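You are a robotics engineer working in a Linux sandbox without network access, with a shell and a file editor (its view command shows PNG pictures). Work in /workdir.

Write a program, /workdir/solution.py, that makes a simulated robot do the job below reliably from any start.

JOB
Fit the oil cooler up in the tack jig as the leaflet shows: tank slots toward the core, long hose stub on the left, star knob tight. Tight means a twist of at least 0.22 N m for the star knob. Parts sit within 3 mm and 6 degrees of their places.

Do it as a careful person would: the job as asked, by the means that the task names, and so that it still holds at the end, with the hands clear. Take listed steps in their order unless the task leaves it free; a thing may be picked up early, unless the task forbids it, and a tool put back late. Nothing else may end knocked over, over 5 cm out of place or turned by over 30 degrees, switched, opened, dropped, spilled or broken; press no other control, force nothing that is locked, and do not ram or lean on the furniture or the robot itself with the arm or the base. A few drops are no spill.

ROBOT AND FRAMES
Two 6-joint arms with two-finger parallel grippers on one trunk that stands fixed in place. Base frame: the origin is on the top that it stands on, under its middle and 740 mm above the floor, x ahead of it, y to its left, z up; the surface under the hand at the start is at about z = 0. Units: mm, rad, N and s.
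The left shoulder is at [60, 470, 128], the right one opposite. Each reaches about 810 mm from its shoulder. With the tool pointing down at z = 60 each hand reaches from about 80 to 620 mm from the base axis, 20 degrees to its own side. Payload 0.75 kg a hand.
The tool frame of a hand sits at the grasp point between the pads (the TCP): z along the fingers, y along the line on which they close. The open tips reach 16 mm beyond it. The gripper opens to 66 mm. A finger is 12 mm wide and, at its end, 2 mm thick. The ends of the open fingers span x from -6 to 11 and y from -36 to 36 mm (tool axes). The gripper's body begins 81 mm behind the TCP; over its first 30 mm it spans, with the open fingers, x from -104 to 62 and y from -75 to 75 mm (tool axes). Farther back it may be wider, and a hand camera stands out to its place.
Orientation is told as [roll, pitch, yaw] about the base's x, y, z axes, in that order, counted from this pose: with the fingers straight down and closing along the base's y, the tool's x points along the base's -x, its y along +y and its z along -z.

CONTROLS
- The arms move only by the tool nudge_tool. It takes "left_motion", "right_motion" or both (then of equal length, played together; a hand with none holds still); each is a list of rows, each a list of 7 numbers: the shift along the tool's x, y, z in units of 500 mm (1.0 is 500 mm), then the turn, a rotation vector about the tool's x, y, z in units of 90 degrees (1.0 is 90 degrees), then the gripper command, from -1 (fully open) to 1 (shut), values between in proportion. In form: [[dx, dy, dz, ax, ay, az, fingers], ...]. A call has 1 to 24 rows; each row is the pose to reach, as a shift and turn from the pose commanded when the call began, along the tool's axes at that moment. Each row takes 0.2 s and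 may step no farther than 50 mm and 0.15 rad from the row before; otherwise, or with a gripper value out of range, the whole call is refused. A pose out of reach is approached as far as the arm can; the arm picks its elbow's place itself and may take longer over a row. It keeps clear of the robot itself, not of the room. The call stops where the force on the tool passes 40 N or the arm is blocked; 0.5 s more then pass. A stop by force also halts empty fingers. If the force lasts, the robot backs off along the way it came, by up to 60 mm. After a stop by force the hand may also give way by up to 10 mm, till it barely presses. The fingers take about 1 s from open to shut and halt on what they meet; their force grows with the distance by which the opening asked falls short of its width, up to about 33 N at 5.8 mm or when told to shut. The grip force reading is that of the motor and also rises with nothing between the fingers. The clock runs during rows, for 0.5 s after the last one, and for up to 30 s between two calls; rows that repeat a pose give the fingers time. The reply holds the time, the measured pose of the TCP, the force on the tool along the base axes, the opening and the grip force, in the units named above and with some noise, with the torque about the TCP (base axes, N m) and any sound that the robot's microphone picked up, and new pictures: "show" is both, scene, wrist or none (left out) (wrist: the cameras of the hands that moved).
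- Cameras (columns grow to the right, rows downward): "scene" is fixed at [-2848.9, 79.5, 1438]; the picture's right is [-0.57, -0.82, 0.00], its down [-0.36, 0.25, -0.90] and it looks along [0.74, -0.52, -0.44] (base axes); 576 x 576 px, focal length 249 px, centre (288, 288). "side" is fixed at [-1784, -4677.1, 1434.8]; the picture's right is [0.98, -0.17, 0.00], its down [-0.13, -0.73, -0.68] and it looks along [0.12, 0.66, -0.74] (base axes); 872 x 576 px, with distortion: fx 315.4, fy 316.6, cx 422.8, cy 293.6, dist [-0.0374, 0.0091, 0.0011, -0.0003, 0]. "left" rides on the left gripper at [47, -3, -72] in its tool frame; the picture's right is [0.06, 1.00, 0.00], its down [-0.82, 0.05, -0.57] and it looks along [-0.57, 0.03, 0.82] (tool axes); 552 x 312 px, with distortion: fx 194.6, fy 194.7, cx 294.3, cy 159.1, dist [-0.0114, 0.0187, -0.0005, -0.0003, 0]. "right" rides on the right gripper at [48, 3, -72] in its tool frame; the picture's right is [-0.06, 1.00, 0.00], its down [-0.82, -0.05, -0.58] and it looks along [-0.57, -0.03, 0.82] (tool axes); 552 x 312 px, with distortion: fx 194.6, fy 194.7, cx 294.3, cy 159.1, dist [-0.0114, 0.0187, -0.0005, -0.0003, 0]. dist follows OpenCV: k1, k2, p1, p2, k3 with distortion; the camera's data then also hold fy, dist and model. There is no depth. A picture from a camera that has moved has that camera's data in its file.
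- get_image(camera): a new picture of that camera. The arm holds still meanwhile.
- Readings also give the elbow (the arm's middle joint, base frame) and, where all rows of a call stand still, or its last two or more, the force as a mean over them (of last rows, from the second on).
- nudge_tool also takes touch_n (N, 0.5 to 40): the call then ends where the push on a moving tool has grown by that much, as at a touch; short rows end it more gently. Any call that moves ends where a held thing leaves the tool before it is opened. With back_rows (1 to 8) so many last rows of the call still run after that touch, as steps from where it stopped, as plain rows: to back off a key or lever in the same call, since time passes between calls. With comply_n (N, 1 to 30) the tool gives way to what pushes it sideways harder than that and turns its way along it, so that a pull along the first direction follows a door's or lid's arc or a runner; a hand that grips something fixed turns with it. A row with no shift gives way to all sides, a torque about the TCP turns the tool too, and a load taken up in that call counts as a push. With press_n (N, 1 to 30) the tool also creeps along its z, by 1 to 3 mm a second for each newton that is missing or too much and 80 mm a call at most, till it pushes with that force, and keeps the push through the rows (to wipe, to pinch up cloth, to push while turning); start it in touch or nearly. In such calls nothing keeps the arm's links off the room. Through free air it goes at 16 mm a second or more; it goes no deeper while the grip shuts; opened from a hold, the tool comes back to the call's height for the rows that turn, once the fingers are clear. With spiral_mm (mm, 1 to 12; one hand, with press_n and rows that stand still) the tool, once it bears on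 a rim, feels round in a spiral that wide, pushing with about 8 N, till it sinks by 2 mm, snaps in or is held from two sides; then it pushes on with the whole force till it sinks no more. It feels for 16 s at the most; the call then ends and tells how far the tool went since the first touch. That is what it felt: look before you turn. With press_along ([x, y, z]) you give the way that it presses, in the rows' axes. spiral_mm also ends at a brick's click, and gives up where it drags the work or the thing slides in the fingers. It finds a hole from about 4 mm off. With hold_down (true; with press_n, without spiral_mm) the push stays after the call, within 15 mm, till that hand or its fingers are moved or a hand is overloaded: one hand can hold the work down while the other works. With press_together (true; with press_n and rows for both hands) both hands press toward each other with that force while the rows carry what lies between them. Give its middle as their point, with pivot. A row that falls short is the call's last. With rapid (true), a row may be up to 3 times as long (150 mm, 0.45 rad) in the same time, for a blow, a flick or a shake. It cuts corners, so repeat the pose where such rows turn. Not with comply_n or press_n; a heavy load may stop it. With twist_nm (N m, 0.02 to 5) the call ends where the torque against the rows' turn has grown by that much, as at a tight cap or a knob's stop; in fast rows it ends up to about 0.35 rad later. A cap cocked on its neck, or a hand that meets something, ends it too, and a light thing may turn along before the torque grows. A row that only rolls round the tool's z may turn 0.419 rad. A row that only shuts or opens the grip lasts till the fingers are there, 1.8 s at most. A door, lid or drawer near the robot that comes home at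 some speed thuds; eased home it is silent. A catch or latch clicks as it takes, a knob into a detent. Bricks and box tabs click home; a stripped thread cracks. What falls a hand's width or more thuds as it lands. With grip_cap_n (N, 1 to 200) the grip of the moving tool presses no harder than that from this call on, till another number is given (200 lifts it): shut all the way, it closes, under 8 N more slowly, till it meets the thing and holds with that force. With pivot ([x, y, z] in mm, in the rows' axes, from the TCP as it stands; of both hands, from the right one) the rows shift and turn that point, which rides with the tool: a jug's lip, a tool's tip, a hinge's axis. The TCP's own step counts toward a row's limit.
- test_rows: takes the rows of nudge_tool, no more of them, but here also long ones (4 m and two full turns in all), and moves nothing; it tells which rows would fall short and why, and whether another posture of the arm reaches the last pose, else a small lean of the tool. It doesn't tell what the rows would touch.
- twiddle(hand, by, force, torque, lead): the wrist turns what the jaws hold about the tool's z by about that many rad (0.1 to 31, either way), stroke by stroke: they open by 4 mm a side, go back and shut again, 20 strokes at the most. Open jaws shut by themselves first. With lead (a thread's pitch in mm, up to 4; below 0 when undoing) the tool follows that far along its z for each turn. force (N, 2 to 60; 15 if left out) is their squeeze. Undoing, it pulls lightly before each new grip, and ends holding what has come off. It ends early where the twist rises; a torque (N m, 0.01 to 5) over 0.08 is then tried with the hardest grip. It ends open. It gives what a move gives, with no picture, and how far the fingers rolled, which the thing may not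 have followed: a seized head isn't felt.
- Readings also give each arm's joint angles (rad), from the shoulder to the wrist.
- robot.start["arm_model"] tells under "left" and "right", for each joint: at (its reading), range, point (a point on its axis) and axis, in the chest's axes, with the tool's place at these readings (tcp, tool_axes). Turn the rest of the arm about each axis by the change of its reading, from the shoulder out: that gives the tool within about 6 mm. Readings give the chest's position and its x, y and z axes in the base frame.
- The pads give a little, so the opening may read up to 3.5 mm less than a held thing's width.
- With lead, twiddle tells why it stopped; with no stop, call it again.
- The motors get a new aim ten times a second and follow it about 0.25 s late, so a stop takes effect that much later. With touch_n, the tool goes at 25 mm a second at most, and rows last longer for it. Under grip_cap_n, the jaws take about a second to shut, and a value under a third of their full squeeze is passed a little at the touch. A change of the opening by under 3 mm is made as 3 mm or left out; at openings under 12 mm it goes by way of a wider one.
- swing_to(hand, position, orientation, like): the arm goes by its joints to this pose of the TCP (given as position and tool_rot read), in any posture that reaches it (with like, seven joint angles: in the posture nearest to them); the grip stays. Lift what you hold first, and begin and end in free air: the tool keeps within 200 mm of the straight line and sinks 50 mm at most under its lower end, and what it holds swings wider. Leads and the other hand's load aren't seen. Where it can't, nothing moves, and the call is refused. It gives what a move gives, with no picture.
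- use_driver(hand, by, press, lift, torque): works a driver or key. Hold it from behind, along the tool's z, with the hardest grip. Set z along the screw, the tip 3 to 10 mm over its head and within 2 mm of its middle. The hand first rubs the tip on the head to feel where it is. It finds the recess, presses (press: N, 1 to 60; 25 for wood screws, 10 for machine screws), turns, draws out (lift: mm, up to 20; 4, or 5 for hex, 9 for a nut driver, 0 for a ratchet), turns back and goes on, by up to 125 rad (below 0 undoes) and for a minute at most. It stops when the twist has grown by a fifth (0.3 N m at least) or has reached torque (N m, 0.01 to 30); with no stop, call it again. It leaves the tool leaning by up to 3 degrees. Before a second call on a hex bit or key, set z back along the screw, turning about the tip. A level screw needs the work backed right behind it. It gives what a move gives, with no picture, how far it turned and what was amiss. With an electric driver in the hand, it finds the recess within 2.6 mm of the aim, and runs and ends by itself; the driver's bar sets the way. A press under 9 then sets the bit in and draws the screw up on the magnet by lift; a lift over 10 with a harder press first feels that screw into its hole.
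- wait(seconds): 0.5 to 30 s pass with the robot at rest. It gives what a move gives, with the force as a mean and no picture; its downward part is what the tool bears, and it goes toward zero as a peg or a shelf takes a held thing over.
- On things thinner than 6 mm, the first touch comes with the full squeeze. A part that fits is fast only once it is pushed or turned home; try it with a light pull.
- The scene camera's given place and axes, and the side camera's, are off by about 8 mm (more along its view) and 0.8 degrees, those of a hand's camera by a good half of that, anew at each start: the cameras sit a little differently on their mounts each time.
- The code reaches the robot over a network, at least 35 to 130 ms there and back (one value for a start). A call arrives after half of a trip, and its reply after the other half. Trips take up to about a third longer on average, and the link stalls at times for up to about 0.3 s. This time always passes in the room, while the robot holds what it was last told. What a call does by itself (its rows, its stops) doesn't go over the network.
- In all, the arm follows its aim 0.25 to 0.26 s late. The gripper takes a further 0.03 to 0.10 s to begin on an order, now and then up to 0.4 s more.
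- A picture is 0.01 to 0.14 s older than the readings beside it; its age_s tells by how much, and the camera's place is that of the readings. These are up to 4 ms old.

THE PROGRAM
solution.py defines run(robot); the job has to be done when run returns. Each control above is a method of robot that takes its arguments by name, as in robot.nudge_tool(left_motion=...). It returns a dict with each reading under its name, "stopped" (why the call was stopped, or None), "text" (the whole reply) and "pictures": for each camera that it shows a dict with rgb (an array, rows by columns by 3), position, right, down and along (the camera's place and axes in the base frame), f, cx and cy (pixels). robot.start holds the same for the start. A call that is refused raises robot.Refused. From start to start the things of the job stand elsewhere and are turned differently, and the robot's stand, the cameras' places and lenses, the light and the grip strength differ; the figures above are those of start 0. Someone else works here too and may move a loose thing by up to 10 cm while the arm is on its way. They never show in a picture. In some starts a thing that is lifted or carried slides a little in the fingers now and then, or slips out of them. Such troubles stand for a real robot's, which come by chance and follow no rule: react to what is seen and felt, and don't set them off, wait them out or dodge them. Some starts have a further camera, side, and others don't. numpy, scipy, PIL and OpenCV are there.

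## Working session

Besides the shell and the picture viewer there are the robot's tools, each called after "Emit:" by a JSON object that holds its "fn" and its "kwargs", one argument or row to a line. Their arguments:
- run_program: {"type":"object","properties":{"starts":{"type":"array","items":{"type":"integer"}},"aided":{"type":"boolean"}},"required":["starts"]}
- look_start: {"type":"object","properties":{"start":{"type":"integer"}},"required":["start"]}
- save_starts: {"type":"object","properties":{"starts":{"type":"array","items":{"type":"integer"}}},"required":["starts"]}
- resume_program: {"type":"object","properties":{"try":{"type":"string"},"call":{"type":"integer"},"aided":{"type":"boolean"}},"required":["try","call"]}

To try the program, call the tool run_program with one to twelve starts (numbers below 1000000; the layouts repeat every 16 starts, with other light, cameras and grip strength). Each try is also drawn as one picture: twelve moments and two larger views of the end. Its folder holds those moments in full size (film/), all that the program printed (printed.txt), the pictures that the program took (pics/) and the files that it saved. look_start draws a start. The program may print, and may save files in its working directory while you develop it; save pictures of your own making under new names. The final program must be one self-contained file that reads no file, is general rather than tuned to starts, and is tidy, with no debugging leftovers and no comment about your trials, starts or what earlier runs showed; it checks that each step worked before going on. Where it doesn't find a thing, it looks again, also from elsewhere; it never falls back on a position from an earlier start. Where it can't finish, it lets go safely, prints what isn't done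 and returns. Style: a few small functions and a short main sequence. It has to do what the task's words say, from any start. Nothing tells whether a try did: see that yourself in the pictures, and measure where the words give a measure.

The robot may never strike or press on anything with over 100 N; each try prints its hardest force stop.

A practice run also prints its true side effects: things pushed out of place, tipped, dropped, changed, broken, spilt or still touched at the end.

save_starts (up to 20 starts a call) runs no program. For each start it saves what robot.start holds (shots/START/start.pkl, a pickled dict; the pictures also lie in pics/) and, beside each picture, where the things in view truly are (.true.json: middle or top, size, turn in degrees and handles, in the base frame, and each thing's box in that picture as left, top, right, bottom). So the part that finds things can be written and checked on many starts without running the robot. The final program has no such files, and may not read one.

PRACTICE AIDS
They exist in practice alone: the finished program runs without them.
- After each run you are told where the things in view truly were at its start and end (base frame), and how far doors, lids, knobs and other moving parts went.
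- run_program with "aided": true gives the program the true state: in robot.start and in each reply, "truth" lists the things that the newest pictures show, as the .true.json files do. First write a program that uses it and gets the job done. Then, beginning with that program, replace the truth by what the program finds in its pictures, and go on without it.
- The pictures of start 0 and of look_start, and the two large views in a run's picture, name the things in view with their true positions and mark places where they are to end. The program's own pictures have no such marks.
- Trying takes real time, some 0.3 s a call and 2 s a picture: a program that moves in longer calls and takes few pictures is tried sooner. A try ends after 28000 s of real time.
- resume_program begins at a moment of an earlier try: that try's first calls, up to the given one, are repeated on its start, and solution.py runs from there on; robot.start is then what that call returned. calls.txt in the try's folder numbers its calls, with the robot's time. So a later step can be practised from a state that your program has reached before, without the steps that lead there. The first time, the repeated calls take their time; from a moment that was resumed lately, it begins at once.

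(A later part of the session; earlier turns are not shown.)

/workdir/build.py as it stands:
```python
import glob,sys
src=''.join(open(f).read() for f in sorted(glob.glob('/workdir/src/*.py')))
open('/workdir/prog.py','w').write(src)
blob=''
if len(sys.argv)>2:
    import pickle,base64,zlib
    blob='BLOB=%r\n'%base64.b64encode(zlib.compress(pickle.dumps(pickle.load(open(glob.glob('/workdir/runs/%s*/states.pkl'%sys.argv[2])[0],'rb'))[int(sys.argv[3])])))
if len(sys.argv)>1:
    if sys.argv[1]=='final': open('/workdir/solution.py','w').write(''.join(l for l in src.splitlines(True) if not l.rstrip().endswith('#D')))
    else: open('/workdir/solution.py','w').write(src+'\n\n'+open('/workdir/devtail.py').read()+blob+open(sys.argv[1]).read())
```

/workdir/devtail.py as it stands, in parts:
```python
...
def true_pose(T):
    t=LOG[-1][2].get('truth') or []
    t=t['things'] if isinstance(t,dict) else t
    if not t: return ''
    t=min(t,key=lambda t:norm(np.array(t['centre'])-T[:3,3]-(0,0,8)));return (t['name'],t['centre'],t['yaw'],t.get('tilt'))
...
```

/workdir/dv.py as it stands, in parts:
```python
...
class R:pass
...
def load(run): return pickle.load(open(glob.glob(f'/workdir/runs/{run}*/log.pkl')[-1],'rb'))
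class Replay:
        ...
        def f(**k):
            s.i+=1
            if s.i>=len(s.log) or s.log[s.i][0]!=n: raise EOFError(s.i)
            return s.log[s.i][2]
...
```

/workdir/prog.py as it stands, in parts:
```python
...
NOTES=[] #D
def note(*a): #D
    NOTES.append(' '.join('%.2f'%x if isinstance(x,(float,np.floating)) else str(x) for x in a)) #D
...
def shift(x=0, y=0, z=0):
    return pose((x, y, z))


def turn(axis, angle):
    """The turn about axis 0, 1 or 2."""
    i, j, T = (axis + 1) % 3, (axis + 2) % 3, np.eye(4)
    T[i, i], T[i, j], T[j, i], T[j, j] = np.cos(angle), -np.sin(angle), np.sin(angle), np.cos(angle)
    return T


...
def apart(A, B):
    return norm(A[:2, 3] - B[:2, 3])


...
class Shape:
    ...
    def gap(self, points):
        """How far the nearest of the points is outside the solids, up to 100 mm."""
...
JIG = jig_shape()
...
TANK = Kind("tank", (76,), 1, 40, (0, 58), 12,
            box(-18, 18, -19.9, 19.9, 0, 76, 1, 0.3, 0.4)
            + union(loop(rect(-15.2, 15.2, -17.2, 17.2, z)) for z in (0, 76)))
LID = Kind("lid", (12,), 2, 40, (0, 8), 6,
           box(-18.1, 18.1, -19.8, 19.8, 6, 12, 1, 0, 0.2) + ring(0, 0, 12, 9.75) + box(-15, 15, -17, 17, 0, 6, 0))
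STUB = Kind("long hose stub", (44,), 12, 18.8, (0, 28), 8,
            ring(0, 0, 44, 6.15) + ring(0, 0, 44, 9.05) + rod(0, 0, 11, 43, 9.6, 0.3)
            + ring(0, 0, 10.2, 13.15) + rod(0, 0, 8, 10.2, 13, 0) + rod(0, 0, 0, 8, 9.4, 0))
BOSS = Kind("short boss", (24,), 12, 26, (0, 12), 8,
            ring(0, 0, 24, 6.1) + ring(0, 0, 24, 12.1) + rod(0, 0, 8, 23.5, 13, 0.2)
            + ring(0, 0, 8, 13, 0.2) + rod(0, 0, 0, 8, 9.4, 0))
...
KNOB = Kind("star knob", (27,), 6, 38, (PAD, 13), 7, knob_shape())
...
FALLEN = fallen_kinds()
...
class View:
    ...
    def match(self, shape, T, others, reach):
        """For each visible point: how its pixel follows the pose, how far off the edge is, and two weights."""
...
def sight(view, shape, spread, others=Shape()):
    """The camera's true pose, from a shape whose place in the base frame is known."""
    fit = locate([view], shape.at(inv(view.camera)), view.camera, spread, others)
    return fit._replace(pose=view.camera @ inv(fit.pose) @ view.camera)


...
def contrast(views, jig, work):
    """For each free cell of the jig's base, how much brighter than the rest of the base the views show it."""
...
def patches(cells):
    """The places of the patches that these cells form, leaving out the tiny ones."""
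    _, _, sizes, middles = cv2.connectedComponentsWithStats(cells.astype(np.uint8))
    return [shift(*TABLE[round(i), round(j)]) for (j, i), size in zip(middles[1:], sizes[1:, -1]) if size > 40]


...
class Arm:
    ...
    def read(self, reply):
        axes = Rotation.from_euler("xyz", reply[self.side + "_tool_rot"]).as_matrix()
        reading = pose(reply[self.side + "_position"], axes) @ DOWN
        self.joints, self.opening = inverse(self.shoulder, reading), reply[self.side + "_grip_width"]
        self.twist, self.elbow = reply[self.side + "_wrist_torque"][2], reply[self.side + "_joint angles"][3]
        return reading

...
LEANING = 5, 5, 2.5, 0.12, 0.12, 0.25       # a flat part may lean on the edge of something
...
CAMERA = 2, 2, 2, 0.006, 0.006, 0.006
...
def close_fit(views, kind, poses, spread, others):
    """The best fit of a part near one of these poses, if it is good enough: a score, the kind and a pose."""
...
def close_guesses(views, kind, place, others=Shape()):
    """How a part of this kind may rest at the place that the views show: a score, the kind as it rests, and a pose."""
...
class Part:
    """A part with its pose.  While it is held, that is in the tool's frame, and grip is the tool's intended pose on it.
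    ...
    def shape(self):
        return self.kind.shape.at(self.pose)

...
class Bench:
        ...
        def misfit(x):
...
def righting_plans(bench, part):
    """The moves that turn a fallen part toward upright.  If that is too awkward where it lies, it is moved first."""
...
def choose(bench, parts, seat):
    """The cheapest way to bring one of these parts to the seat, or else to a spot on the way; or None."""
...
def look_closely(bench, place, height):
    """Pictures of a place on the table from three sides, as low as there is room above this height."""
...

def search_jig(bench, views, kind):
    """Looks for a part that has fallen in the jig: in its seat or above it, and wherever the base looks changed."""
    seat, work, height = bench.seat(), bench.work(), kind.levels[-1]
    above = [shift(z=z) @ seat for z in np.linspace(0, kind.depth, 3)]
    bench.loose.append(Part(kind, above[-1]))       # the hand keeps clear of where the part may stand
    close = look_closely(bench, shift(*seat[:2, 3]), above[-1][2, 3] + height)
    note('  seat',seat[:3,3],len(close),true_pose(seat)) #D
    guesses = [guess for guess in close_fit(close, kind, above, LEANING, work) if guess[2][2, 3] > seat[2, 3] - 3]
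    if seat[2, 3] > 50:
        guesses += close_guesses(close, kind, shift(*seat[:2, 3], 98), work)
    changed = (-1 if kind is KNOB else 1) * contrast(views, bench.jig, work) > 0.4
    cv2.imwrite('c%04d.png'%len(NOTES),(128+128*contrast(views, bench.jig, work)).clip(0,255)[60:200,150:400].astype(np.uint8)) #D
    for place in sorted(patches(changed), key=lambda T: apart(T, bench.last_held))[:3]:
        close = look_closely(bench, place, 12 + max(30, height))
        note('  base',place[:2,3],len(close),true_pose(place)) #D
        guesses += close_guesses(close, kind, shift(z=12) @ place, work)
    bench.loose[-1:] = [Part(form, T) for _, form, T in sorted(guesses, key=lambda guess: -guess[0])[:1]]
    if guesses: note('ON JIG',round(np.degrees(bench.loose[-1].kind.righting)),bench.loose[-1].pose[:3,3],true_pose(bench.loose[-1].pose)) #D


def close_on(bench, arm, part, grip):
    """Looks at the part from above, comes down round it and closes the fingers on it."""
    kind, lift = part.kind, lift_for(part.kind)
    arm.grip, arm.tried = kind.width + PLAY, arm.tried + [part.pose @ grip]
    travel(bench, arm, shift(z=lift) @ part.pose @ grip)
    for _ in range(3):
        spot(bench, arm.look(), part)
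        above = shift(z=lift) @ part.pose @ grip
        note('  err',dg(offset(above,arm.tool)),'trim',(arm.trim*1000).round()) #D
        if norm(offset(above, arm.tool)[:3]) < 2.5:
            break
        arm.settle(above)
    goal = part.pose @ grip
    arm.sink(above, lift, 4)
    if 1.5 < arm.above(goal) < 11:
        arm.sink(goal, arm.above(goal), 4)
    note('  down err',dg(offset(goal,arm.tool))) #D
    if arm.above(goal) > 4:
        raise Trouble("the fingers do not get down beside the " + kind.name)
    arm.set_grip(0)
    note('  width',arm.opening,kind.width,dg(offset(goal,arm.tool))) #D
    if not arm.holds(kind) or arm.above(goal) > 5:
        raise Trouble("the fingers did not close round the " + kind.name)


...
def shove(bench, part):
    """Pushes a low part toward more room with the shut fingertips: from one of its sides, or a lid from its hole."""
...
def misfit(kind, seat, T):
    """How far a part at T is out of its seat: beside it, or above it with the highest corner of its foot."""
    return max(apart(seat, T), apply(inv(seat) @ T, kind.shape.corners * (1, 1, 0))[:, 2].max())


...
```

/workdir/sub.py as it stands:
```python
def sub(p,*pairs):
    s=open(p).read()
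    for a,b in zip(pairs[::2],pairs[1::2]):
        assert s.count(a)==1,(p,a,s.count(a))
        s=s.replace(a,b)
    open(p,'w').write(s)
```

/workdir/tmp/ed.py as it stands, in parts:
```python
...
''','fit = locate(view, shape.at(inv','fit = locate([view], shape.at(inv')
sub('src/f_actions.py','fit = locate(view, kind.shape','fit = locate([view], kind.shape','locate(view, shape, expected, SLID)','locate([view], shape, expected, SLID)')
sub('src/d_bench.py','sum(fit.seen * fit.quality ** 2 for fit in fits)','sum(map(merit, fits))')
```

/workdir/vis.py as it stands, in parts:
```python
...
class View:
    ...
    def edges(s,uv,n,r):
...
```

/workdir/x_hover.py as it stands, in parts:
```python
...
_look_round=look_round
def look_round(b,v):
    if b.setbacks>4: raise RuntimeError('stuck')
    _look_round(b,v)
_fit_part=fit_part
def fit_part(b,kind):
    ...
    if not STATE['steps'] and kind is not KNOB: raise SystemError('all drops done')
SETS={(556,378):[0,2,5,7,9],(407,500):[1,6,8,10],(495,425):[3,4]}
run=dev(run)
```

```bash
cd /workdir && export OMP_NUM_THREADS=1 OPENBLAS_NUM_THREADS=1 && python3 - <<'E'
s=open('src/f_actions.py').read()
a=s.index('def search_jig');b=s.index('def close_on')
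s=s[:a]+'''def look_in_jig(bench, place, height):
    """Close pictures of a place in the jig, each with its camera's pose taken from the jig."""
    views = look_closely(bench, shift(*place[:2, 3]), height)
    note('  look',place[:3,3],len(views),true_pose(place)) #D
    for view in views:
        view.camera = sight(view, bench.work(), CAMERA).pose
    return views


def jig_finds(bench, views, kind):
    """How a part may rest in the jig: in its seat or above it, or where the survey's views show the base changed."""
    seat, work, height = bench.seat(), bench.work(), kind.levels[-1]
    close = look_in_jig(bench, seat, seat[2, 3] + kind.depth + height)
    above = [shift(z=z) @ seat for z in np.linspace(0, kind.depth, 3)]
    yield from (guess for guess in close_fit(close, kind, above, LEANING, work) if guess[2][2, 3] > seat[2, 3] - 3)
    if seat[2, 3] > 50:
        yield from close_guesses(close, kind, shift(*seat[:2, 3], 98), work)
    changed = (-1 if kind is KNOB else 1) * contrast(views, bench.jig, work) > 0.4
    cv2.imwrite('c%04d.png'%len(NOTES),(128+128*contrast(views, bench.jig, work)).clip(0,255)[60:200,150:400].astype(np.uint8)) #D
    for place in sorted(patches(changed), key=lambda T: apart(T, bench.last_held))[:3]:
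        yield from close_guesses(look_in_jig(bench, place, 12 + max(30, height)), kind, shift(z=12) @ place, work)


def search_jig(bench, views, kind):
    """Looks for a part that has fallen in the jig.  If it has gone right into its seat, it counts as fitted."""
    bench.loose.append(Part(kind, shift(z=kind.depth) @ bench.seat()))      # the hand keeps clear of this
    guesses = sorted(jig_finds(bench, views, kind), key=lambda guess: -guess[0])
    bench.loose.pop()
    for _, form, T in guesses[:1]:
        seated = form is kind is not TANK and misfit(kind, bench.seat(), T) < 2.2
        note('ON JIG',round(np.degrees(form.righting)),seated,misfit(kind, bench.seat(), T),T[:3,3],true_pose(T)) #D
        (bench.fitted if seated else bench.loose).append(Part(form, T))


'''+s[b:]
open('src/f_actions.py','w').write(s)
from sub import sub
sub('x_hover.py','[0,2,5,7,9]','[2,5,7,9]','''    _look_round(b,v)
''','''    n=len(b.fitted);_look_round(b,v)
    if len(b.fitted)>n: b.setbacks=0
''','b.setbacks>4','b.setbacks>3')
E
python3 build.py x_hover.py; python3 -c "import solution"; python3 build.py; cat > t45.py <<'E'
from dv import *
import prog
prog.true_pose=lambda T:''
r=R();r.start=pickle.load(open('shots/0/start.pkl','rb'));rng=np.random.default_rng(0)
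class Go(Exception):pass
def tr(*a): raise Go
prog.travel=tr
b=Bench(r);b.jig=shift(248,50)
for kind in b.missing:
    if kind in (LID,STUB,BOSS,KNOB) and len(b.fitted)!=5:
      for form in [kind]+[f for f in FALLEN if f.name==kind.name and abs(np.degrees(f.righting)-90)<7][:1]:
        out=[]
        while len(out)<5:
            xy=rng.uniform((-40,-150),(85,150));T=b.jig@shift(*xy,12)@turn(2,rng.uniform(0,6.3));p=Part(form,T)
            if b.work().gap(p.shape.edges[:,:3]+(0,0,2))<1.5: continue
            b.loose=[p]
            ok=choose(b,[p],b.seat()) if form is kind else righting_plans(b,p)
            if not ok:
                try: shove(b,p);ok='STUCK'
                except Go: ok='shove'
            else: ok='ok'
            out.append((*xy.round().astype(int).tolist(),ok))
        print(kind.name,round(np.degrees(form.righting)),out,flush=True);b.loose=[]
    b.fitted.append(Part(kind,b.seat()))
E
time timeout 150 python3 t45.py
```

```text
lid 0 [(77, 95, 'ok'), (67, -140, 'ok'), (83, 56, 'ok'), (71, -82, 'ok'), (60, -81, 'ok')]
long hose stub 0 [(-15, 133, 'ok'), (15, 136, 'ok'), (77, -116, 'ok'), (76, 140, 'ok'), (68, 144, 'ok')]
long hose stub 96 [(60, 127, 'ok'), (71, -82, 'STUCK'), (80, -39, 'STUCK'), (78, -112, 'ok'), (84, -55, 'ok')]
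short boss 0 [(70, 94, 'ok'), (80, 128, 'ok'), (68, -76, 'ok'), (31, -148, 'ok'), (51, -124, 'ok')]
short boss 90 [(56, 125, 'ok'), (42, 124, 'ok'), (64, -35, 'ok'), (84, 84, 'ok'), (49, 87, 'shove')]
star knob 0 [(53, 106, 'ok'), (48, 96, 'ok'), (77, 55, 'ok'), (78, -90, 'ok'), (30, -146, 'ok')]
star knob 90 [(73, -47, 'STUCK'), (51, -125, 'ok'), (67, 97, 'shove'), (65, 77, 'ok'), (74, 97, 'ok')]
real	0m37.340s
user	0m36.939s
sys	0m0.213s
```

Emit:
{"fn": "run_program", "kwargs": {
  "starts": [134,132],
  "aided": true
}}

```text
start 134: the program ran to its end; ended at 518 s after 270 calls; force stops 0; side effects: none; picture: runs/052_start134/film.png
truly, at the start (base frame, mm): small core middle [556.0, 378.0, 43.0], turned -71.0 degrees; hold-down strap middle [384.0, -68.0, 5.0], turned 0.0 degrees; foot plate middle [391.0, 146.0, 8.0], turned -131.0 degrees; slotted tank middle [410.0, 261.0, 38.0], turned 31.0 degrees; tank lid middle [242.0, 280.0, 6.0], turned -106.0 degrees; slotted tank middle [401.0, -255.0, 38.0], turned -162.0 degrees; tank lid middle [510.0, 55.0, 6.0], turned 126.0 degrees; long hose stub middle [238.0, 391.0, 22.0], turned 113.0 degrees; star knob middle [254.0, -294.0, 14.0], turned 24.0 degrees; tack jig middle [271.0, 50.0, 61.0], turned -90.0 degrees; leaflet middle [676.0, -48.0, 133.0], turned -93.0 degrees
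truly, at the end (base frame, mm): small core middle [248.0, 54.0, 57.0], turned -90.0 degrees; hold-down strap middle [384.0, -68.0, 5.0], turned 0.0 degrees; foot plate middle [248.0, 162.0, 20.0], turned 90.0 degrees; slotted tank middle [410.0, 261.0, 38.0], turned 31.0 degrees; tank lid middle [242.0, 280.0, 6.0], turned -106.0 degrees; slotted tank middle [401.0, -255.0, 38.0], turned -162.0 degrees; tank lid middle [510.0, 55.0, 6.0], turned 126.0 degrees; long hose stub middle [238.0, 391.0, 22.0], turned 113.0 degrees; short threaded boss middle [156.0, 70.0, 12.0], turned -69.0 degrees; wide fin middle [247.0, -495.0, 5.0], turned -90.0 degrees; wide fin middle [332.0, -495.0, 5.0], turned -90.0 degrees; narrow fin middle [407.0, -495.0, 5.0], turned -90.0 degrees; long bar middle [460.0, -495.0, 5.0], turned -90.0 degrees; long bar middle [505.0, -495.0, 5.0], turned -90.0 degrees; brazing fixture middle [260.0, -730.0, 47.0], turned -90.0 degrees
#94 DROPPED 2 core [3.2 0.3 0.7] [([248.0, 54.0, 57.0], -90.0, 1)]
Trouble: dropped on purpose.
Trouble: the fingers did not close round the core.
Trouble: the fingers did not close round the core.
Trouble: the core is not where it was seen.
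Traceback (most recent call last):
  File "solution.py", line 1547, in run
    try: f(Spy(robot))
         ~^^^^^^^^^^^^
  File "solution.py", line 1505, in run
    look_round(bench, attempt)
    ~~~~~~~~~~^^^^^^^^^^^^^^^^
  File "solution.py", line 1587, in look_round
    if b.setbacks>3: raise RuntimeError('stuck')
                     ^^^^^^^^^^^^^^^^^^^^^^^^^^^
RuntimeError: stuck
t 517.5 calls 271 cpu 162

start 132: the program ran to its end; ended at 1246 s after 643 calls; force stops 0; side effects: none; picture: runs/052_start132/film.png
truly, at the start (base frame, mm): small core middle [407.0, 500.0, 43.0], turned 116.0 degrees; hold-down strap middle [225.0, -187.0, 5.0], turned -150.0 degrees; foot plate middle [352.0, 264.0, 8.0], turned 25.0 degrees; slotted tank middle [214.0, 391.0, 38.0], turned -110.0 degrees; tank lid middle [493.0, 164.0, 6.0], turned -8.0 degrees; slotted tank middle [399.0, -279.0, 38.0], turned -163.0 degrees; tank lid middle [371.0, -176.0, 6.0], turned 29.0 degrees; short threaded boss middle [457.0, -254.0, 12.0], turned -3.0 degrees; star knob middle [259.0, -337.0, 14.0], turned 7.0 degrees; tack jig middle [271.0, 50.0, 61.0], turned -90.0 degrees; leaflet middle [698.0, 11.0, 133.0], turned -87.0 degrees
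truly, at the end (base frame, mm): small core middle [248.0, 50.0, 55.0], turned 90.0 degrees; hold-down strap middle [280.0, 50.0, 103.0], turned -90.0 degrees; slotted tank middle [249.0, 149.0, 54.0], turned 90.0 degrees; tank lid middle [250.0, 148.0, 92.0], turned -90.0 degrees; slotted tank middle [248.0, -49.0, 54.0], turned -90.0 degrees; tank lid middle [247.0, -49.0, 92.0], turned 90.0 degrees; long hose stub middle [250.0, 148.0, 112.0], turned 91.0 degrees; short threaded boss middle [247.0, -49.0, 102.0], turned 49.0 degrees; star knob middle [290.0, 50.0, 122.0], turned 167.0 degrees; wide fin middle [247.0, -495.0, 5.0], turned -90.0 degrees; wide fin middle [332.0, -495.0, 5.0], turned -90.0 degrees; narrow fin middle [407.0, -495.0, 5.0], turned -90.0 degrees; long bar middle [460.0, -495.0, 5.0], turned -90.0 degrees; long bar middle [505.0, -495.0, 5.0], turned -90.0 degrees; brazing fixture middle [260.0, -730.0, 47.0], turned -90.0 degrees; graphite block middle [423.0, -730.0, 5.0], turned -90.0 degrees
#76 DROPPED 1 foot plate [1.  3.2 0.7] [([249.0, 162.0, 20.0], 90.0, 0), ([248.0, -62.0, 20.0], -91.0, 0)]
Trouble: dropped on purpose.
#246 DROPPED 6 lid [-0.   4.   6.3] [([249.0, 149.0, 92.0], -90.0, 0), ([248.0, -50.0, 92.0], 90.0, 0)]
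Trouble: dropped on purpose.
#327 DROPPED 8 short boss [1.1 5.6 2.2] [([247.0, -49.0, 102.0], 49.0, 0)]
Trouble: dropped on purpose.
#426 DROPPED 10 star knob [-1.8  1.3  2. ] [([405.0, 30.0, 19.0], -69.0, 90)]
Trouble: dropped on purpose.
Trouble: the star knob had fallen over.
The oil cooler is fitted up and the star knob is tight.
t 1246.2 calls 644 cpu 275
```

```bash
cd /workdir; awk '/DROPPED/{f=1} f' runs/052_start134/notes.txt | grep -v "found .* 0 0\.[0-9][0-9] \|route" | cut -c1-190 | head -70; echo; grep "DROPPED\|  look\|close \|ON JIG\|place" runs/052_start132/notes.txt | cut -c1-170 | head -70
```

```text
#94 DROPPED 2 core [3.2 0.3 0.7] [([248.0, 54.0, 57.0], -90.0, 1)]
#94 TROUBLE dropped on purpose
#133 follow [np.float64(0.4155899948073375), np.float64(0.4156439259664318)] [ 0.  -0.1 -0.  -0.  -0.   0. ]
#133 strays
#142   place [ 419.76 -498.65] 3 ('narrow fin', [407.0, -495.0, 5.0], -90.0, 0)
#142    close core 0 76 [0.4  0.25 0.43] [ 424.33 -497.37   -2.85] lean 6 yaw 91
#142 found core 0 76.19 [ 424.33 -497.37] ('narrow fin', [407.0, -495.0, 5.0], -90.0, 0)
#142 PLAN core right 40.55 tilt 0 [246.76  49.02  12.  ]
#145 spot core right q 0.62 118 moved [ 4.5 -1.   2.7 -0.   0.1 -0.9] at [ 425.25 -492.82    2.74] ('narrow fin', [407.0, -495.0, 5.0], -90.0, 0)
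#145   err [-5.  -1.7  3.   0.2 -0.1 -0.8] trim [ -1. -13.  -8.   1.   2.  -4.]
#147 spot core right q 0.63 120 moved [ 2.6 -0.9  1.4 -0.   0.  -0.1] at [ 426.09 -490.21    4.13] ('narrow fin', [407.0, -495.0, 5.0], -90.0, 0)
#147   err [-2.4 -0.7  1.2 -0.2  0.   0. ] trim [ -2. -11. -10.   1.   5.  -5.]
#149 spot core right q 0.62 122 moved [ 0.7 -0.5  0.5  0.   0.   0.1] at [ 426.57 -489.47    4.62] ('narrow fin', [407.0, -495.0, 5.0], -90.0, 0)
#149   err [-1.  -0.6  0.8 -0.1  0.1  0.2] trim [ -1. -11. -11.   0.   7.  -5.]
#151   down err [ 0.8  0.7  0.2  0.2  0.1 -0.3]
#153   width 0.00 40 [ 0.9 -0.   0.1  0.4  0.3 -0.5]
#153 TROUBLE the fingers did not close round the core
#194 follow [np.float64(0.3949851021945734), np.float64(0.39487245083226746)] [ 0.1  0.4  0.  -0.  -0.   0. ]
#194 strays
#203   place [ 427.51 -499.1 ] 3 ('narrow fin', [407.0, -495.0, 5.0], -90.0, 0)
#203    close core 0 74 [0.42 0.24 0.42] [ 430.52 -500.53   -2.05] lean 4 yaw 91
#203 found core 0 73.70 [ 430.52 -500.53] ('narrow fin', [407.0, -495.0, 5.0], -90.0, 0)
#203 PLAN core right 41.07 tilt 0 [246.83  49.45  12.  ]
#205 spot core right q 0.61 114 moved [ 9.4 -0.9 -3.1  0.   0.  -0.7] at [ 429.83 -509.9    -3.09] ('narrow fin', [407.0, -495.0, 5.0], -90.0, 0)
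#205   err [-8.8 -0.7 -3.4  0.  -0.1 -0.9] trim [ -1. -14.  -6.   0.   3.  -1.]
#207 spot core right q 0.64 113 moved [ 8.1  0.  -4.5  0.   0.  -0. ] at [ 429.93 -518.02   -7.59] ('narrow fin', [407.0, -495.0, 5.0], -90.0, 0)
#207   err [-9.  -0.1 -4.8 -0.  -0.   0.3] trim [ -2. -14.  -6.  -1.   2.  -6.]
#209 spot core right q 0.69 114 moved [ 8.3  0.1 -2.1 -0.   0.1  0. ] at [ 430.08 -526.28   -9.7 ] ('narrow fin', [407.0, -495.0, 5.0], -90.0, 0)
#209   err [-8.7 -0.1 -1.6  0.1  0.1  0.1] trim [ -3. -14.  -6.  -0.   4.  -7.]
#212   down err [-0.1 -0.2 -0.1 -0.  -0.3 -0. ]
#214   width 0.00 40 [ 0.1  0.1  0.1 -0.  -0.3 -0.1]
#214 TROUBLE the fingers did not close round the core
#255 follow [np.float64(0.4258954127742518), np.float64(0.42584771691452067)] [ 0.  -0.3  0.  -0.  -0.   0.1]
#255 strays
#264   place [ 422.88 -499.65] 3 ('narrow fin', [407.0, -495.0, 5.0], -90.0, 0)
#264    close core 0 86 [0.23 0.47 0.48] [ 428.14 -489.68   -1.08] lean 4 yaw 91
#264 found core 0 85.74 [ 428.14 -489.68] ('narrow fin', [407.0, -495.0, 5.0], -90.0, 0)
#264 PLAN core right 48.22 tilt -12 [246.85  49.15  12.  ]
#267 spot core right q 0.68 115 moved [11.6 -0.3 -0.1  0.   0.2 -0.5] at [ 428.25 -478.09   -0.14] ('narrow fin', [407.0, -495.0, 5.0], -90.0, 0)
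#267 TROUBLE the core is not where it was seen

#76 DROPPED 1 foot plate [1.  3.2 0.7] [([249.0, 162.0, 20.0], 90.0, 0), ([248.0, -62.0, 20.0], -91.0, 0)]
#123   place [440. 544.] 3 ('small core', [407.0, 500.0, 43.0], 116.0, 0)
#123    close foot plate 0 11 [0.15 0.11 0.14] [429.85 540.21   2.51] lean 3 yaw 25
#123    close foot plate 118 11 [0.19 0.05 0.14] [428.55 533.63   0.13] lean 9 yaw 20
#132   look [247.   -62.45  12.  ] 3 ('foot plate', [248.0, -62.0, 20.0], -91.0, 0)
#132    close foot plate 0 399 [0.83 0.8  0.84] [247.22 -62.7   12.15] lean 0 yaw -90
#141   look [246. -60.   0.] 3 ('foot plate', [248.0, -62.0, 20.0], -91.0, 0)
#141    close foot plate 0 407 [0.84 0.83 0.84] [247.21 -62.73  12.1 ] lean 0 yaw -90
#141    close foot plate 118 187 [0.56 0.66 0.54] [247.23 -61.51   1.99] lean 5 yaw 90
#141 ON JIG 0 True 0.36 [247.21 -62.73  12.  ] ('foot plate', [248.0, -62.0, 20.0], -91.0, 0)
#246 DROPPED 6 lid [-0.   4.   6.3] [([249.0, 149.0, 92.0], -90.0, 0), ([248.0, -50.0, 92.0], 90.0, 0)]
#293   look [246.9  -50.06  86.01] 3 ('tank lid', [248.0, -50.0, 92.0], 90.0, 0)
#293    close lid 0 201 [0.85 0.67 0.81] [246.88 -49.98  85.78] lean 2 yaw -89
#293    close lid 0 194 [0.67 0.84 0.75] [246.62 -50.09  86.23] lean 2 yaw 90
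#293    close lid 106 81 [0.28 0.34 0.24] [248.01 -49.44  94.93] lean 3 yaw 91
#293 ON JIG 0 True 0.61 [246.88 -49.98  85.78] ('tank lid', [248.0, -50.0, 92.0], 90.0, 0)
#327 DROPPED 8 short boss [1.1 5.6 2.2] [([247.0, -49.0, 102.0], 49.0, 0)]
#374   look [246.94 -50.01  90.01] 3 ('short threaded boss', [247.0, -49.0, 102.0], 49.0, 0)
#374    close short boss 0 110 [0.76 0.77 0.77] [246.08 -49.88  90.27] lean 1 yaw -90
#374    close short boss 0 108 [0.73 0.77 0.77] [245.99 -49.94  90.32] lean 1 yaw -0
#374    close short boss 59 41 [0.54 0.3  0.28] [248.85 -50.23  90.98] lean 5 yaw -2
#374    close short boss 90 41 [0.23 0.56 0.27] [239.13 -49.86  93.04] lean 3 yaw -179
#374    close short boss 100 34 [0.32 0.31 0.34] [245.97 -49.49  96.38] lean 1 yaw -1
#374 ON JIG 0 True 0.87 [246.08 -49.88  90.27] ('short threaded boss', [247.0, -49.0, 102.0], 49.0, 0)
#426 DROPPED 10 star knob [-1.8  1.3  2. ] [([405.0, 30.0, 19.0], -69.0, 90)]
#474   place [406.  32.] 3 ('star knob', [405.0, 30.0, 19.0], -69.0, 90)
#474    close star knob 0 15 [0.23 0.24 0.18] [408.52  32.13   0.81] lean 3 yaw -0
#474    close star knob 59 16 [0.17 0.24 0.22] [411.98  32.71   1.84] lean 5 yaw -165
#474    close star knob 90 100 [0.57 0.53 0.5 ] [403.72  30.6    0.78] lean 0 yaw 21
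#474    close star knob 100 13 [0.17 0.18 0.18] [410.67  30.22   2.77] lean 5 yaw 3
#553   place [424.  28.] 3 ('star knob', [423.0, 26.0, 14.0], -120.0, 0)
#553    close star knob 0 80 [0.51 0.52 0.51] [422.34  26.5    0.93] lean 1 yaw 1
#553    close star knob 59 18 [0.28 0.18 0.2 ] [417.15  24.46   1.6 ] lean 3 yaw 29
#553    close star knob 90 12 [0.26 0.15 0.12] [422.42  28.4    1.99] lean 1 yaw -74
#553    close star knob 100 14 [0.18 0.18 0.17] [423.26  25.33   1.03] lean 4 yaw 35
```

```bash
cd /workdir && export OMP_NUM_THREADS=1 OPENBLAS_NUM_THREADS=1 && cat > t46.py <<'E'
import glob,re,numpy as np,collections
T=collections.defaultdict(list);F=collections.defaultdict(list);C=collections.defaultdict(list)
for f in sorted(glob.glob('runs/0[2-5]*/notes.txt')):
    if int(f[5:8])<23: continue
    N=open(f).read().split('\n')
    for l in N:
        m=re.match(r"#(\d+) found (.*?) (\d+) ([\d.]+) \[(.*?)\] \('(.*?)', \[(.*?)\]",l)
        if not m: continue
        xy=np.array(m[5].split(),float);t=np.array(m[7].split(','),float);ok=m[2].split()[-1] in m[6] and np.hypot(*(xy-t[:2]))<20
        s=float(m[4])
        if s<1.5: (T if ok else F)[m[2]].append(s if ok else (s,f[5:17],int(m[1]),*xy.round().tolist(),m[6]))
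        else: C[m[2],m[3],ok].append(round(s))
for k,v in T.items(): print(k,len(v),np.percentile(v,[0,1,5,50]).round(2),'  false:',[x for x in sorted(F[k])[::-1] if abs(x[4])>450 or x[3]>600][:6],len(F[k]))
for k,v in sorted(C.items()): print(k,sorted(v)[:8],max(v))
E
python3 t46.py | cut -c1-420; grep "found core" runs/052_start134/notes.txt
```

```text
short boss 54 [0.38 0.39 0.67 0.79]   false: [] 61
core 44 [0.62 0.63 0.64 0.69]   false: [(0.48, '052_start134', 194, 428.0, -500.0, 'narrow fin'), (0.45, '052_start134', 255, 422.0, -500.0, 'narrow fin'), (0.44, '052_start134', 133, 420.0, -500.0, 'narrow fin')] 3
lid 111 [0.36 0.37 0.54 0.75]   false: [] 27
tank 101 [0.65 0.66 0.67 0.71]   false: [] 0
long hose stub 85 [0.45 0.46 0.58 0.72]   false: [] 3
strap 96 [0.49 0.52 0.56 0.73]   false: [] 40
foot plate 66 [0.36 0.44 0.5  0.6 ]   false: [] 4
star knob 108 [0.44 0.45 0.45 0.5 ]   false: [] 35
('core', '0', False) [74, 76, 86] 86
('core', '0', np.True_) [361] 361
('foot plate', '0', False) [219, 339] 339
('foot plate', '0', np.True_) [210, 214, 259, 318, 353, 356, 356, 357] 417
('foot plate', '118', False) [257, 308] 308
('foot plate', '118', np.True_) [287] 287
('lid', '0', False) [208] 208
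('lid', '0', np.True_) [74, 77, 78, 80, 112, 112, 115, 120] 213
('lid', '106', False) [426, 466, 495, 519] 519
('lid', '106', np.True_) [56, 61, 68, 136, 141, 142, 148, 150] 425
('long hose stub', '0', False) [96] 96
('long hose stub', '0', np.True_) [68, 70, 114, 119, 121] 121
('long hose stub', '96', np.True_) [21, 22, 24, 29, 30, 31, 35, 36] 55
('short boss', '0', False) [62] 62
('short boss', '0', np.True_) [64, 75, 86, 99, 99, 106] 106
('short boss', '100', np.True_) [17, 17, 28, 125] 125
('short boss', '90', np.True_) [13, 13, 14, 15, 15, 15, 15, 16] 64
('star knob', '0', False) [80] 80
('star knob', '0', np.True_) [36, 38, 55, 64, 80, 83, 85, 87] 91
('star knob', '100', False) [83] 83
('star knob', '100', np.True_) [65, 83, 86, 94] 94
('star knob', '59', np.True_) [44, 65, 70, 72, 78, 80, 84, 90] 116
('star knob', '90', np.True_) [100] 100
('strap', '0', np.True_) [181, 414] 414
('tank', '0', np.True_) [139, 177, 182, 182, 186, 253, 271] 271
('tank', '90', np.True_) [119, 145] 145
#40 found core 0 0.66 [554. 380.] ('small core', [556.0, 378.0, 43.0], -71.0, 0)
#133 found core 0 0.44 [ 420. -500.] ('narrow fin', [407.0, -495.0, 5.0], -90.0, 0)
#142 found core 0 76.19 [ 424.33 -497.37] ('narrow fin', [407.0, -495.0, 5.0], -90.0, 0)
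#194 found core 0 0.48 [ 428. -500.] ('narrow fin', [407.0, -495.0, 5.0], -90.0, 0)
#203 found core 0 73.70 [ 430.52 -500.53] ('narrow fin', [407.0, -495.0, 5.0], -90.0, 0)
#255 found core 0 0.45 [ 422. -500.] ('narrow fin', [407.0, -495.0, 5.0], -90.0, 0)
#264 found core 0 85.74 [ 428.14 -489.68] ('narrow fin', [407.0, -495.0, 5.0], -90.0, 0)
```

```bash
cd /workdir && wc -l src/*.py && cat src/d_bench.py
```

```text
  285 src/a_geometry.py
  223 src/b_vision.py
  202 src/c_arm.py
  238 src/d_bench.py
  114 src/e_plan.py
  333 src/f_actions.py
  120 src/g_main.py
 1515 total


# ---------------------------------------------------------------- what stands on the bench

PITCH, THREAD = 1.25, 7.5       # the stud's pitch, and how far the knob has to go down on it

# The leaflet's steps: each part with its seat's place and turn on the jig.  The knob's is at the thread's start.
STEPS = [(FOOT, 0, 112, 12, 90), (FOOT, 0, -112, 12, -90), (CORE, 0, 0, 12, 90),
         (TANK, 0, 99, 16, 90), (TANK, 0, -99, 16, -90), (LID, 0, 99, 86, 90), (LID, 0, -99, 86, -90),
         (STUB, 0, 99, 90, 90), (BOSS, 0, -99, 90, -90), (STRAP, 33, 0, 98, 0), (KNOB, 42, 0, 108 + THREAD, 90)]

# The places from which each hand looks at the table, as outlook takes them.  It rests at the last one.
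SURVEY = [(200, -76, 280, 20, 10), (330, -72, 280, 20, -40), (480, -64, 230, 0, 0), (450, -45, 270, 0, -10),
          (400, -36, 270, 10, -30), (420, -25, 270, 10, 10), (350, -30, 270, 20, 40), (330, -12, 280, 20, -30),
          (180, -12, 280, 20, 0)]

# How far a pose may be from the one that is expected.
FLAT = 3, 3, 0.01, 1e-4, 1e-4, 0.1
LYING = 5, 5, 1.5, 0.06, 0.06, 0.25
LEANING = 5, 5, 2.5, 0.12, 0.12, 0.25       # a flat part may lean on the edge of something
IN_HAND = 2.5, 0.25, 2.5, 0.004, 0.05, 0.004
SLID = 7, 0.6, 7, 0.04, 0.15, 0.004
IN_SEAT = 1.5, 1.5, 1.5, 0.02, 0.02, 0.02
CAMERA = 2, 2, 2, 0.006, 0.006, 0.006


def outlook(arm, radius, bearing, z, tilt, yaw):
    """A tool pose round the arm's shoulder; the angles are in degrees."""
    return (shift(*arm.shoulder[:2], z) @ turn(2, arm.sign * np.radians(bearing)) @ shift(radius)
            @ turn(2, arm.sign * np.radians(yaw)) @ turn(1, np.radians(tilt)) @ DOWN)


def jig_guesses(views, yaws):
    return [T for _, T in candidates({12: cv2.GaussianBlur(edge_plan(views, 12), (0, 0), 2)}, JIG, yaws, 3)]


def part_guesses(views, kind):
    """Where a part of this kind may stand upright: a score, the kind and a pose."""
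    plans = {z: edge_plan(views, z) for z in kind.levels}
    step = 4 / norm(kind.shape.edges[:, :2], axis=1).max() if kind.turns < 12 else 1
    found = candidates(plans, kind.shape, np.arange(0, 2 * np.pi / kind.turns, step), 6)
    return [(score, kind, T) for score, T in found if score > 0.36]


def close_fit(views, kind, poses, spread, others):
    """The best fit of a part near one of these poses, if it is good enough: a score, the kind and a pose."""
    if views:
        T = max((locate(views, kind.shape, near, spread, others) for near in poses), key=merit).pose
        fits = [refine([view], kind.shape, T, T, CAMERA, others, (3, 2, 2)) for view in views]
        note('   close',kind.name,round(np.degrees(kind.righting)),round(sum(map(merit,fits))),np.array([f.quality for f in fits]),T[:3,3],'lean %.0f yaw %.0f'%(np.degrees(np.arccos(T[2,2])),np.degrees(heading(T)))) #D
        if np.mean([fit.quality for fit in fits]) > 0.28:
            yield sum(map(merit, fits)), kind, T


def close_guesses(views, kind, place, others=Shape()):
    """How a part of this kind may rest at the place that the views show: a score, the kind as it rests, and a pose."""
    spread = LEANING if kind.levels[-1] < 20 or place[2, 3] > 0 else LYING
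    for form in [kind] + [form for form in FALLEN if form.name == kind.name]:
        poses = [place @ turn(2, yaw) for yaw in np.radians(np.arange(0, 360 // form.turns, 45))]
        for score, _, T in close_fit(views, form, poses, spread, others):
            yield score, form, shift(z=place[2, 3]) @ level(T) if T[2, 2] > 0.993 else T


def root_information(fit, floor):
    """The matrix that weighs a pose's difference from a fit, which is trusted no better than floor."""
    covariance = inv(fit.information / 4 + np.diag(np.repeat([1e-4, 10.0], 3))) + np.diag(np.repeat(floor, 3) ** 2)
    return np.linalg.cholesky(inv(covariance)).T


class Part:
    """A part with its pose.  While it is held, that is in the tool's frame, and grip is the tool's intended pose on it.

    A tank is not sure until it has been seen on which side its slots are.
    """

    def __init__(self, kind, T):
        self.kind, self.pose, self.grip, self.sure = kind, T, None, kind is not TANK

    @property
    def shape(self):
        return self.kind.shape.at(self.pose)

    @property
    def on_jig(self):
        return apply(self.pose, self.kind.shape.corners)[:, 2].min() > 8

    def matches(self, other):
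        return self.kind is other.kind and apart(self.pose, other.pose) < 6


class Bench:
    def __init__(self, robot):
        self.arms = [Arm(robot, "left"), Arm(robot, "right")]
        self.jig, self.leaflet, self.loose, self.fitted = None, Shape(), [], []
        self.sightings, self.mounts, self.bare, self.last_held, self.setbacks = [], {}, None, np.eye(4), 0

    def survey(self, arm, variation):
        """Pictures of the arm's side of the table; each variation takes them from other places."""
        views, change, arm.grip = [], np.multiply((-25, 4, 0, 0, 20), np.sin(2.2 * variation)), FULL_OPENING
        for place in [*SURVEY[:-1] + change, SURVEY[-1]]:
            arm.go([arm.solve(outlook(arm, *place)) + arm.trim] * 3)
            views.append(arm.look())
        return views

    def find_mount(self, arm, views):
        """Where the camera sits on the hand, from the fingers in the mean of the pictures."""
        mean = copy(views[0])
        mean.image, mean.camera = np.mean([view.image for view in views], 0), arm.given_mount
        mean.free = np.ones_like(mean.free)
        for spread in ((4, 4, 9), (2, 2, 4)):
            fit = sight(mean, finger_shape(mean.opening), [*spread, 0.005, 0.005, 0.005])
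            mean.camera = fit.pose
        note('mount',arm.side,fit.quality,offset(arm.given_mount,fit.pose)) #D
        arm.mount, self.mounts[arm] = fit.pose, (fit.pose, root_information(fit, (0.15, 0.001)))
        for view in views:
            view.update()

    def find_jig(self, views):
        """The jig's pose as one arm's views have it, with each view's true camera pose for that jig."""
        best = None
        for T in jig_guesses(views, np.radians(np.arange(0, 360, 4))):
            near = sorted(views, key=lambda view: -view.visible(JIG, T, Shape())[3].sum())[:4]
            fits = [sight(view, JIG.at(T), np.repeat([8, 0.025], 3)) for view in near]
            worth = sum(map(merit, fits))
            note('  jig?',T[:2,3],round(worth),np.array([f.quality for f in fits])) #D
            if best is None or worth > best[0]:
                best = worth, T, zip(near, fits)
        self.jig = best[1]
        for view, fit in best[2]:
            self.note_sighting(view, fit)

    def note_sighting(self, view, fit):
        if fit.quality > 0.38 and fit.seen > 80:
            camera = inv(self.jig) @ fit.pose
            self.sightings.append((view.arm, view.joints, camera, root_information(fit, (0.7, 0.002))))

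    def calibrate(self):
        """Finds the joints' errors, the cameras' mounts and the jig's place that explain all sightings of the jig."""
        def misfit(x):
            self.jig, priors = shift(*x[:2]) @ turn(2, x[2]), []
            for arm, values in zip(self.arms, x[3:].reshape(2, 12)):
                mount, root = self.mounts[arm]
                arm.errors, arm.mount = values[:6], mount @ motion(values[6:])
                priors += [values[:6] / 0.04, root @ values[6:]]
            return np.array(priors + [root @ offset(self.jig @ camera, arm.true(joints) @ arm.mount)
                                      for arm, joints, camera, root in self.sightings])

        x = np.r_[self.jig[:2, 3], heading(self.jig),
                  np.ravel([[arm.errors, offset(self.mounts[arm][0], arm.mount)] for arm in self.arms])]
        for tolerance in (50, 10, 4, 4):
            error = misfit(x)
            weight = np.repeat(1 / np.hypot(1, norm(error, axis=1) / tolerance), 6)
            slopes = np.array([(misfit(x + step) - error).ravel() / 1e-5 for step in 1e-5 * np.eye(len(x))]).T
            x = x - np.linalg.lstsq(slopes * weight[:, None], error.ravel() * weight, rcond=None)[0]
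        r=misfit(x) #D
        misfit(x)
        note('cal',self.jig[:2,3],np.degrees(x[2]).round(2),norm(r,axis=1).round(1),[(a.errors*1000).round() for a in self.arms],*[offset(self.mounts[a][0], a.mount)*[1,1,1,1e3,1e3,1e3] for a in self.arms]) #D

    def get_bearings(self, views):
        """Calibrates the arms and finds the jig and the leaflet."""
        self.sightings = []
        for arm in self.arms:
            own = [view for view in views if view.arm is arm]
            self.find_mount(arm, own)
            self.find_jig(own)
        self.calibrate()
        self.sightings = []
        for view in views:
            view.update()
            self.note_sighting(view, sight(view, JIG.at(self.jig), np.repeat([2, 0.005], 3)))
        if any(sum(sighting[0] is arm for sighting in self.sightings) < 3 for arm in self.arms):
            self.jig = None
            raise Trouble("the jig is not found")
        self.calibrate()
        for view in views:
            view.update()
        self.find_leaflet(views)

    def follow_jig(self, views):
        """Finds the jig anew, in case it has been pushed along with what is fitted in it."""
        work, yaws = self.work().at(inv(self.jig)), heading(self.jig) + np.radians(np.arange(-32, 33, 4))
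        guesses = self.jig, jig_guesses(views, yaws)[0]
        fits = [refine(views, work, T, T, FLAT, reaches=(6, 4, 3, 2, 2)) for T in guesses]
        jig = max(fits, key=lambda fit: fit.quality).pose
        note('follow',[f.quality for f in fits],dg(offset(self.jig,jig))) #D
        for part in self.fitted:
            part.pose = jig @ inv(self.jig) @ part.pose
        self.jig = jig

    @property
    def missing(self):
        return [step[0] for step in STEPS[len(self.fitted):]]

    def seat(self, step=None):
        """The seat for this step, or for the next one.

        A stacked part mostly follows the one below it, and a lid keeps a little away from the core's edge.
        """
        step = len(self.fitted) if step is None else step
        kind, x, y, z, yaw = STEPS[step]
        seat = self.jig @ shift(x, y, z) @ turn(2, np.radians(yaw))
        if kind in STACKED:
            below = self.fitted[step - 2]
            seat[:2, 3] += 0.6 * (below.pose @ shift(z=below.kind.levels[-1]) - seat)[:2, 3]
        return seat @ shift(0.6 * (kind is LID))

    def work(self, *but):
        """The jig with all that is fitted in it."""
        jig = Shape() if self.jig is None else JIG.at(self.jig)
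        return jig + union(part.shape for part in self.fitted if part not in but)

    def things(self, *but):
        return self.work(*but) + self.leaflet + ROBOT + union(part.shape for part in self.loose if part not in but)

    def find_leaflet(self, views):
        for score, T in candidates({0: edge_plan(views, 0)}, LEAFLET, np.radians(np.arange(-40, 41, 2)), 1):
            if score > 0.6 and apart(T, self.jig) > 200:
                self.leaflet = LEAFLET.at(T)

    def unfound(self, *doubtful):
        """The kinds of which more parts are missing than are known to lie about."""
        known = Counter(part.kind.name for part in self.loose if part not in doubtful)
        return [kind for kind, count in Counter(self.missing).items() if count > known[kind.name]]

    def adopt(self, guesses):
        """Takes the best of the guesses for the parts that are not found yet, one for each place."""
        for score, kind, T in sorted(guesses, key=lambda guess: -guess[0]):
            middle = apply(T, kind.shape.edges[:, :3] * (0.3, 0.3, 0.5))
            if any(kind.name == other.name for other in self.unfound()) and self.things().gap(middle) > 0:
                self.loose.append(Part(kind, T))
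                note('found',kind.name,round(np.degrees(kind.righting)),score,T[:2,3],true_pose(T)) #D

    def find_parts(self, views):
        """Finds the missing parts that stand on the table."""
        self.loose = []
        self.adopt([guess for kind in self.unfound() for guess in part_guesses(views, kind)])
        for part in self.loose:
            part.pose = refine(views, part.kind.shape, part.pose, part.pose, FLAT).pose
```

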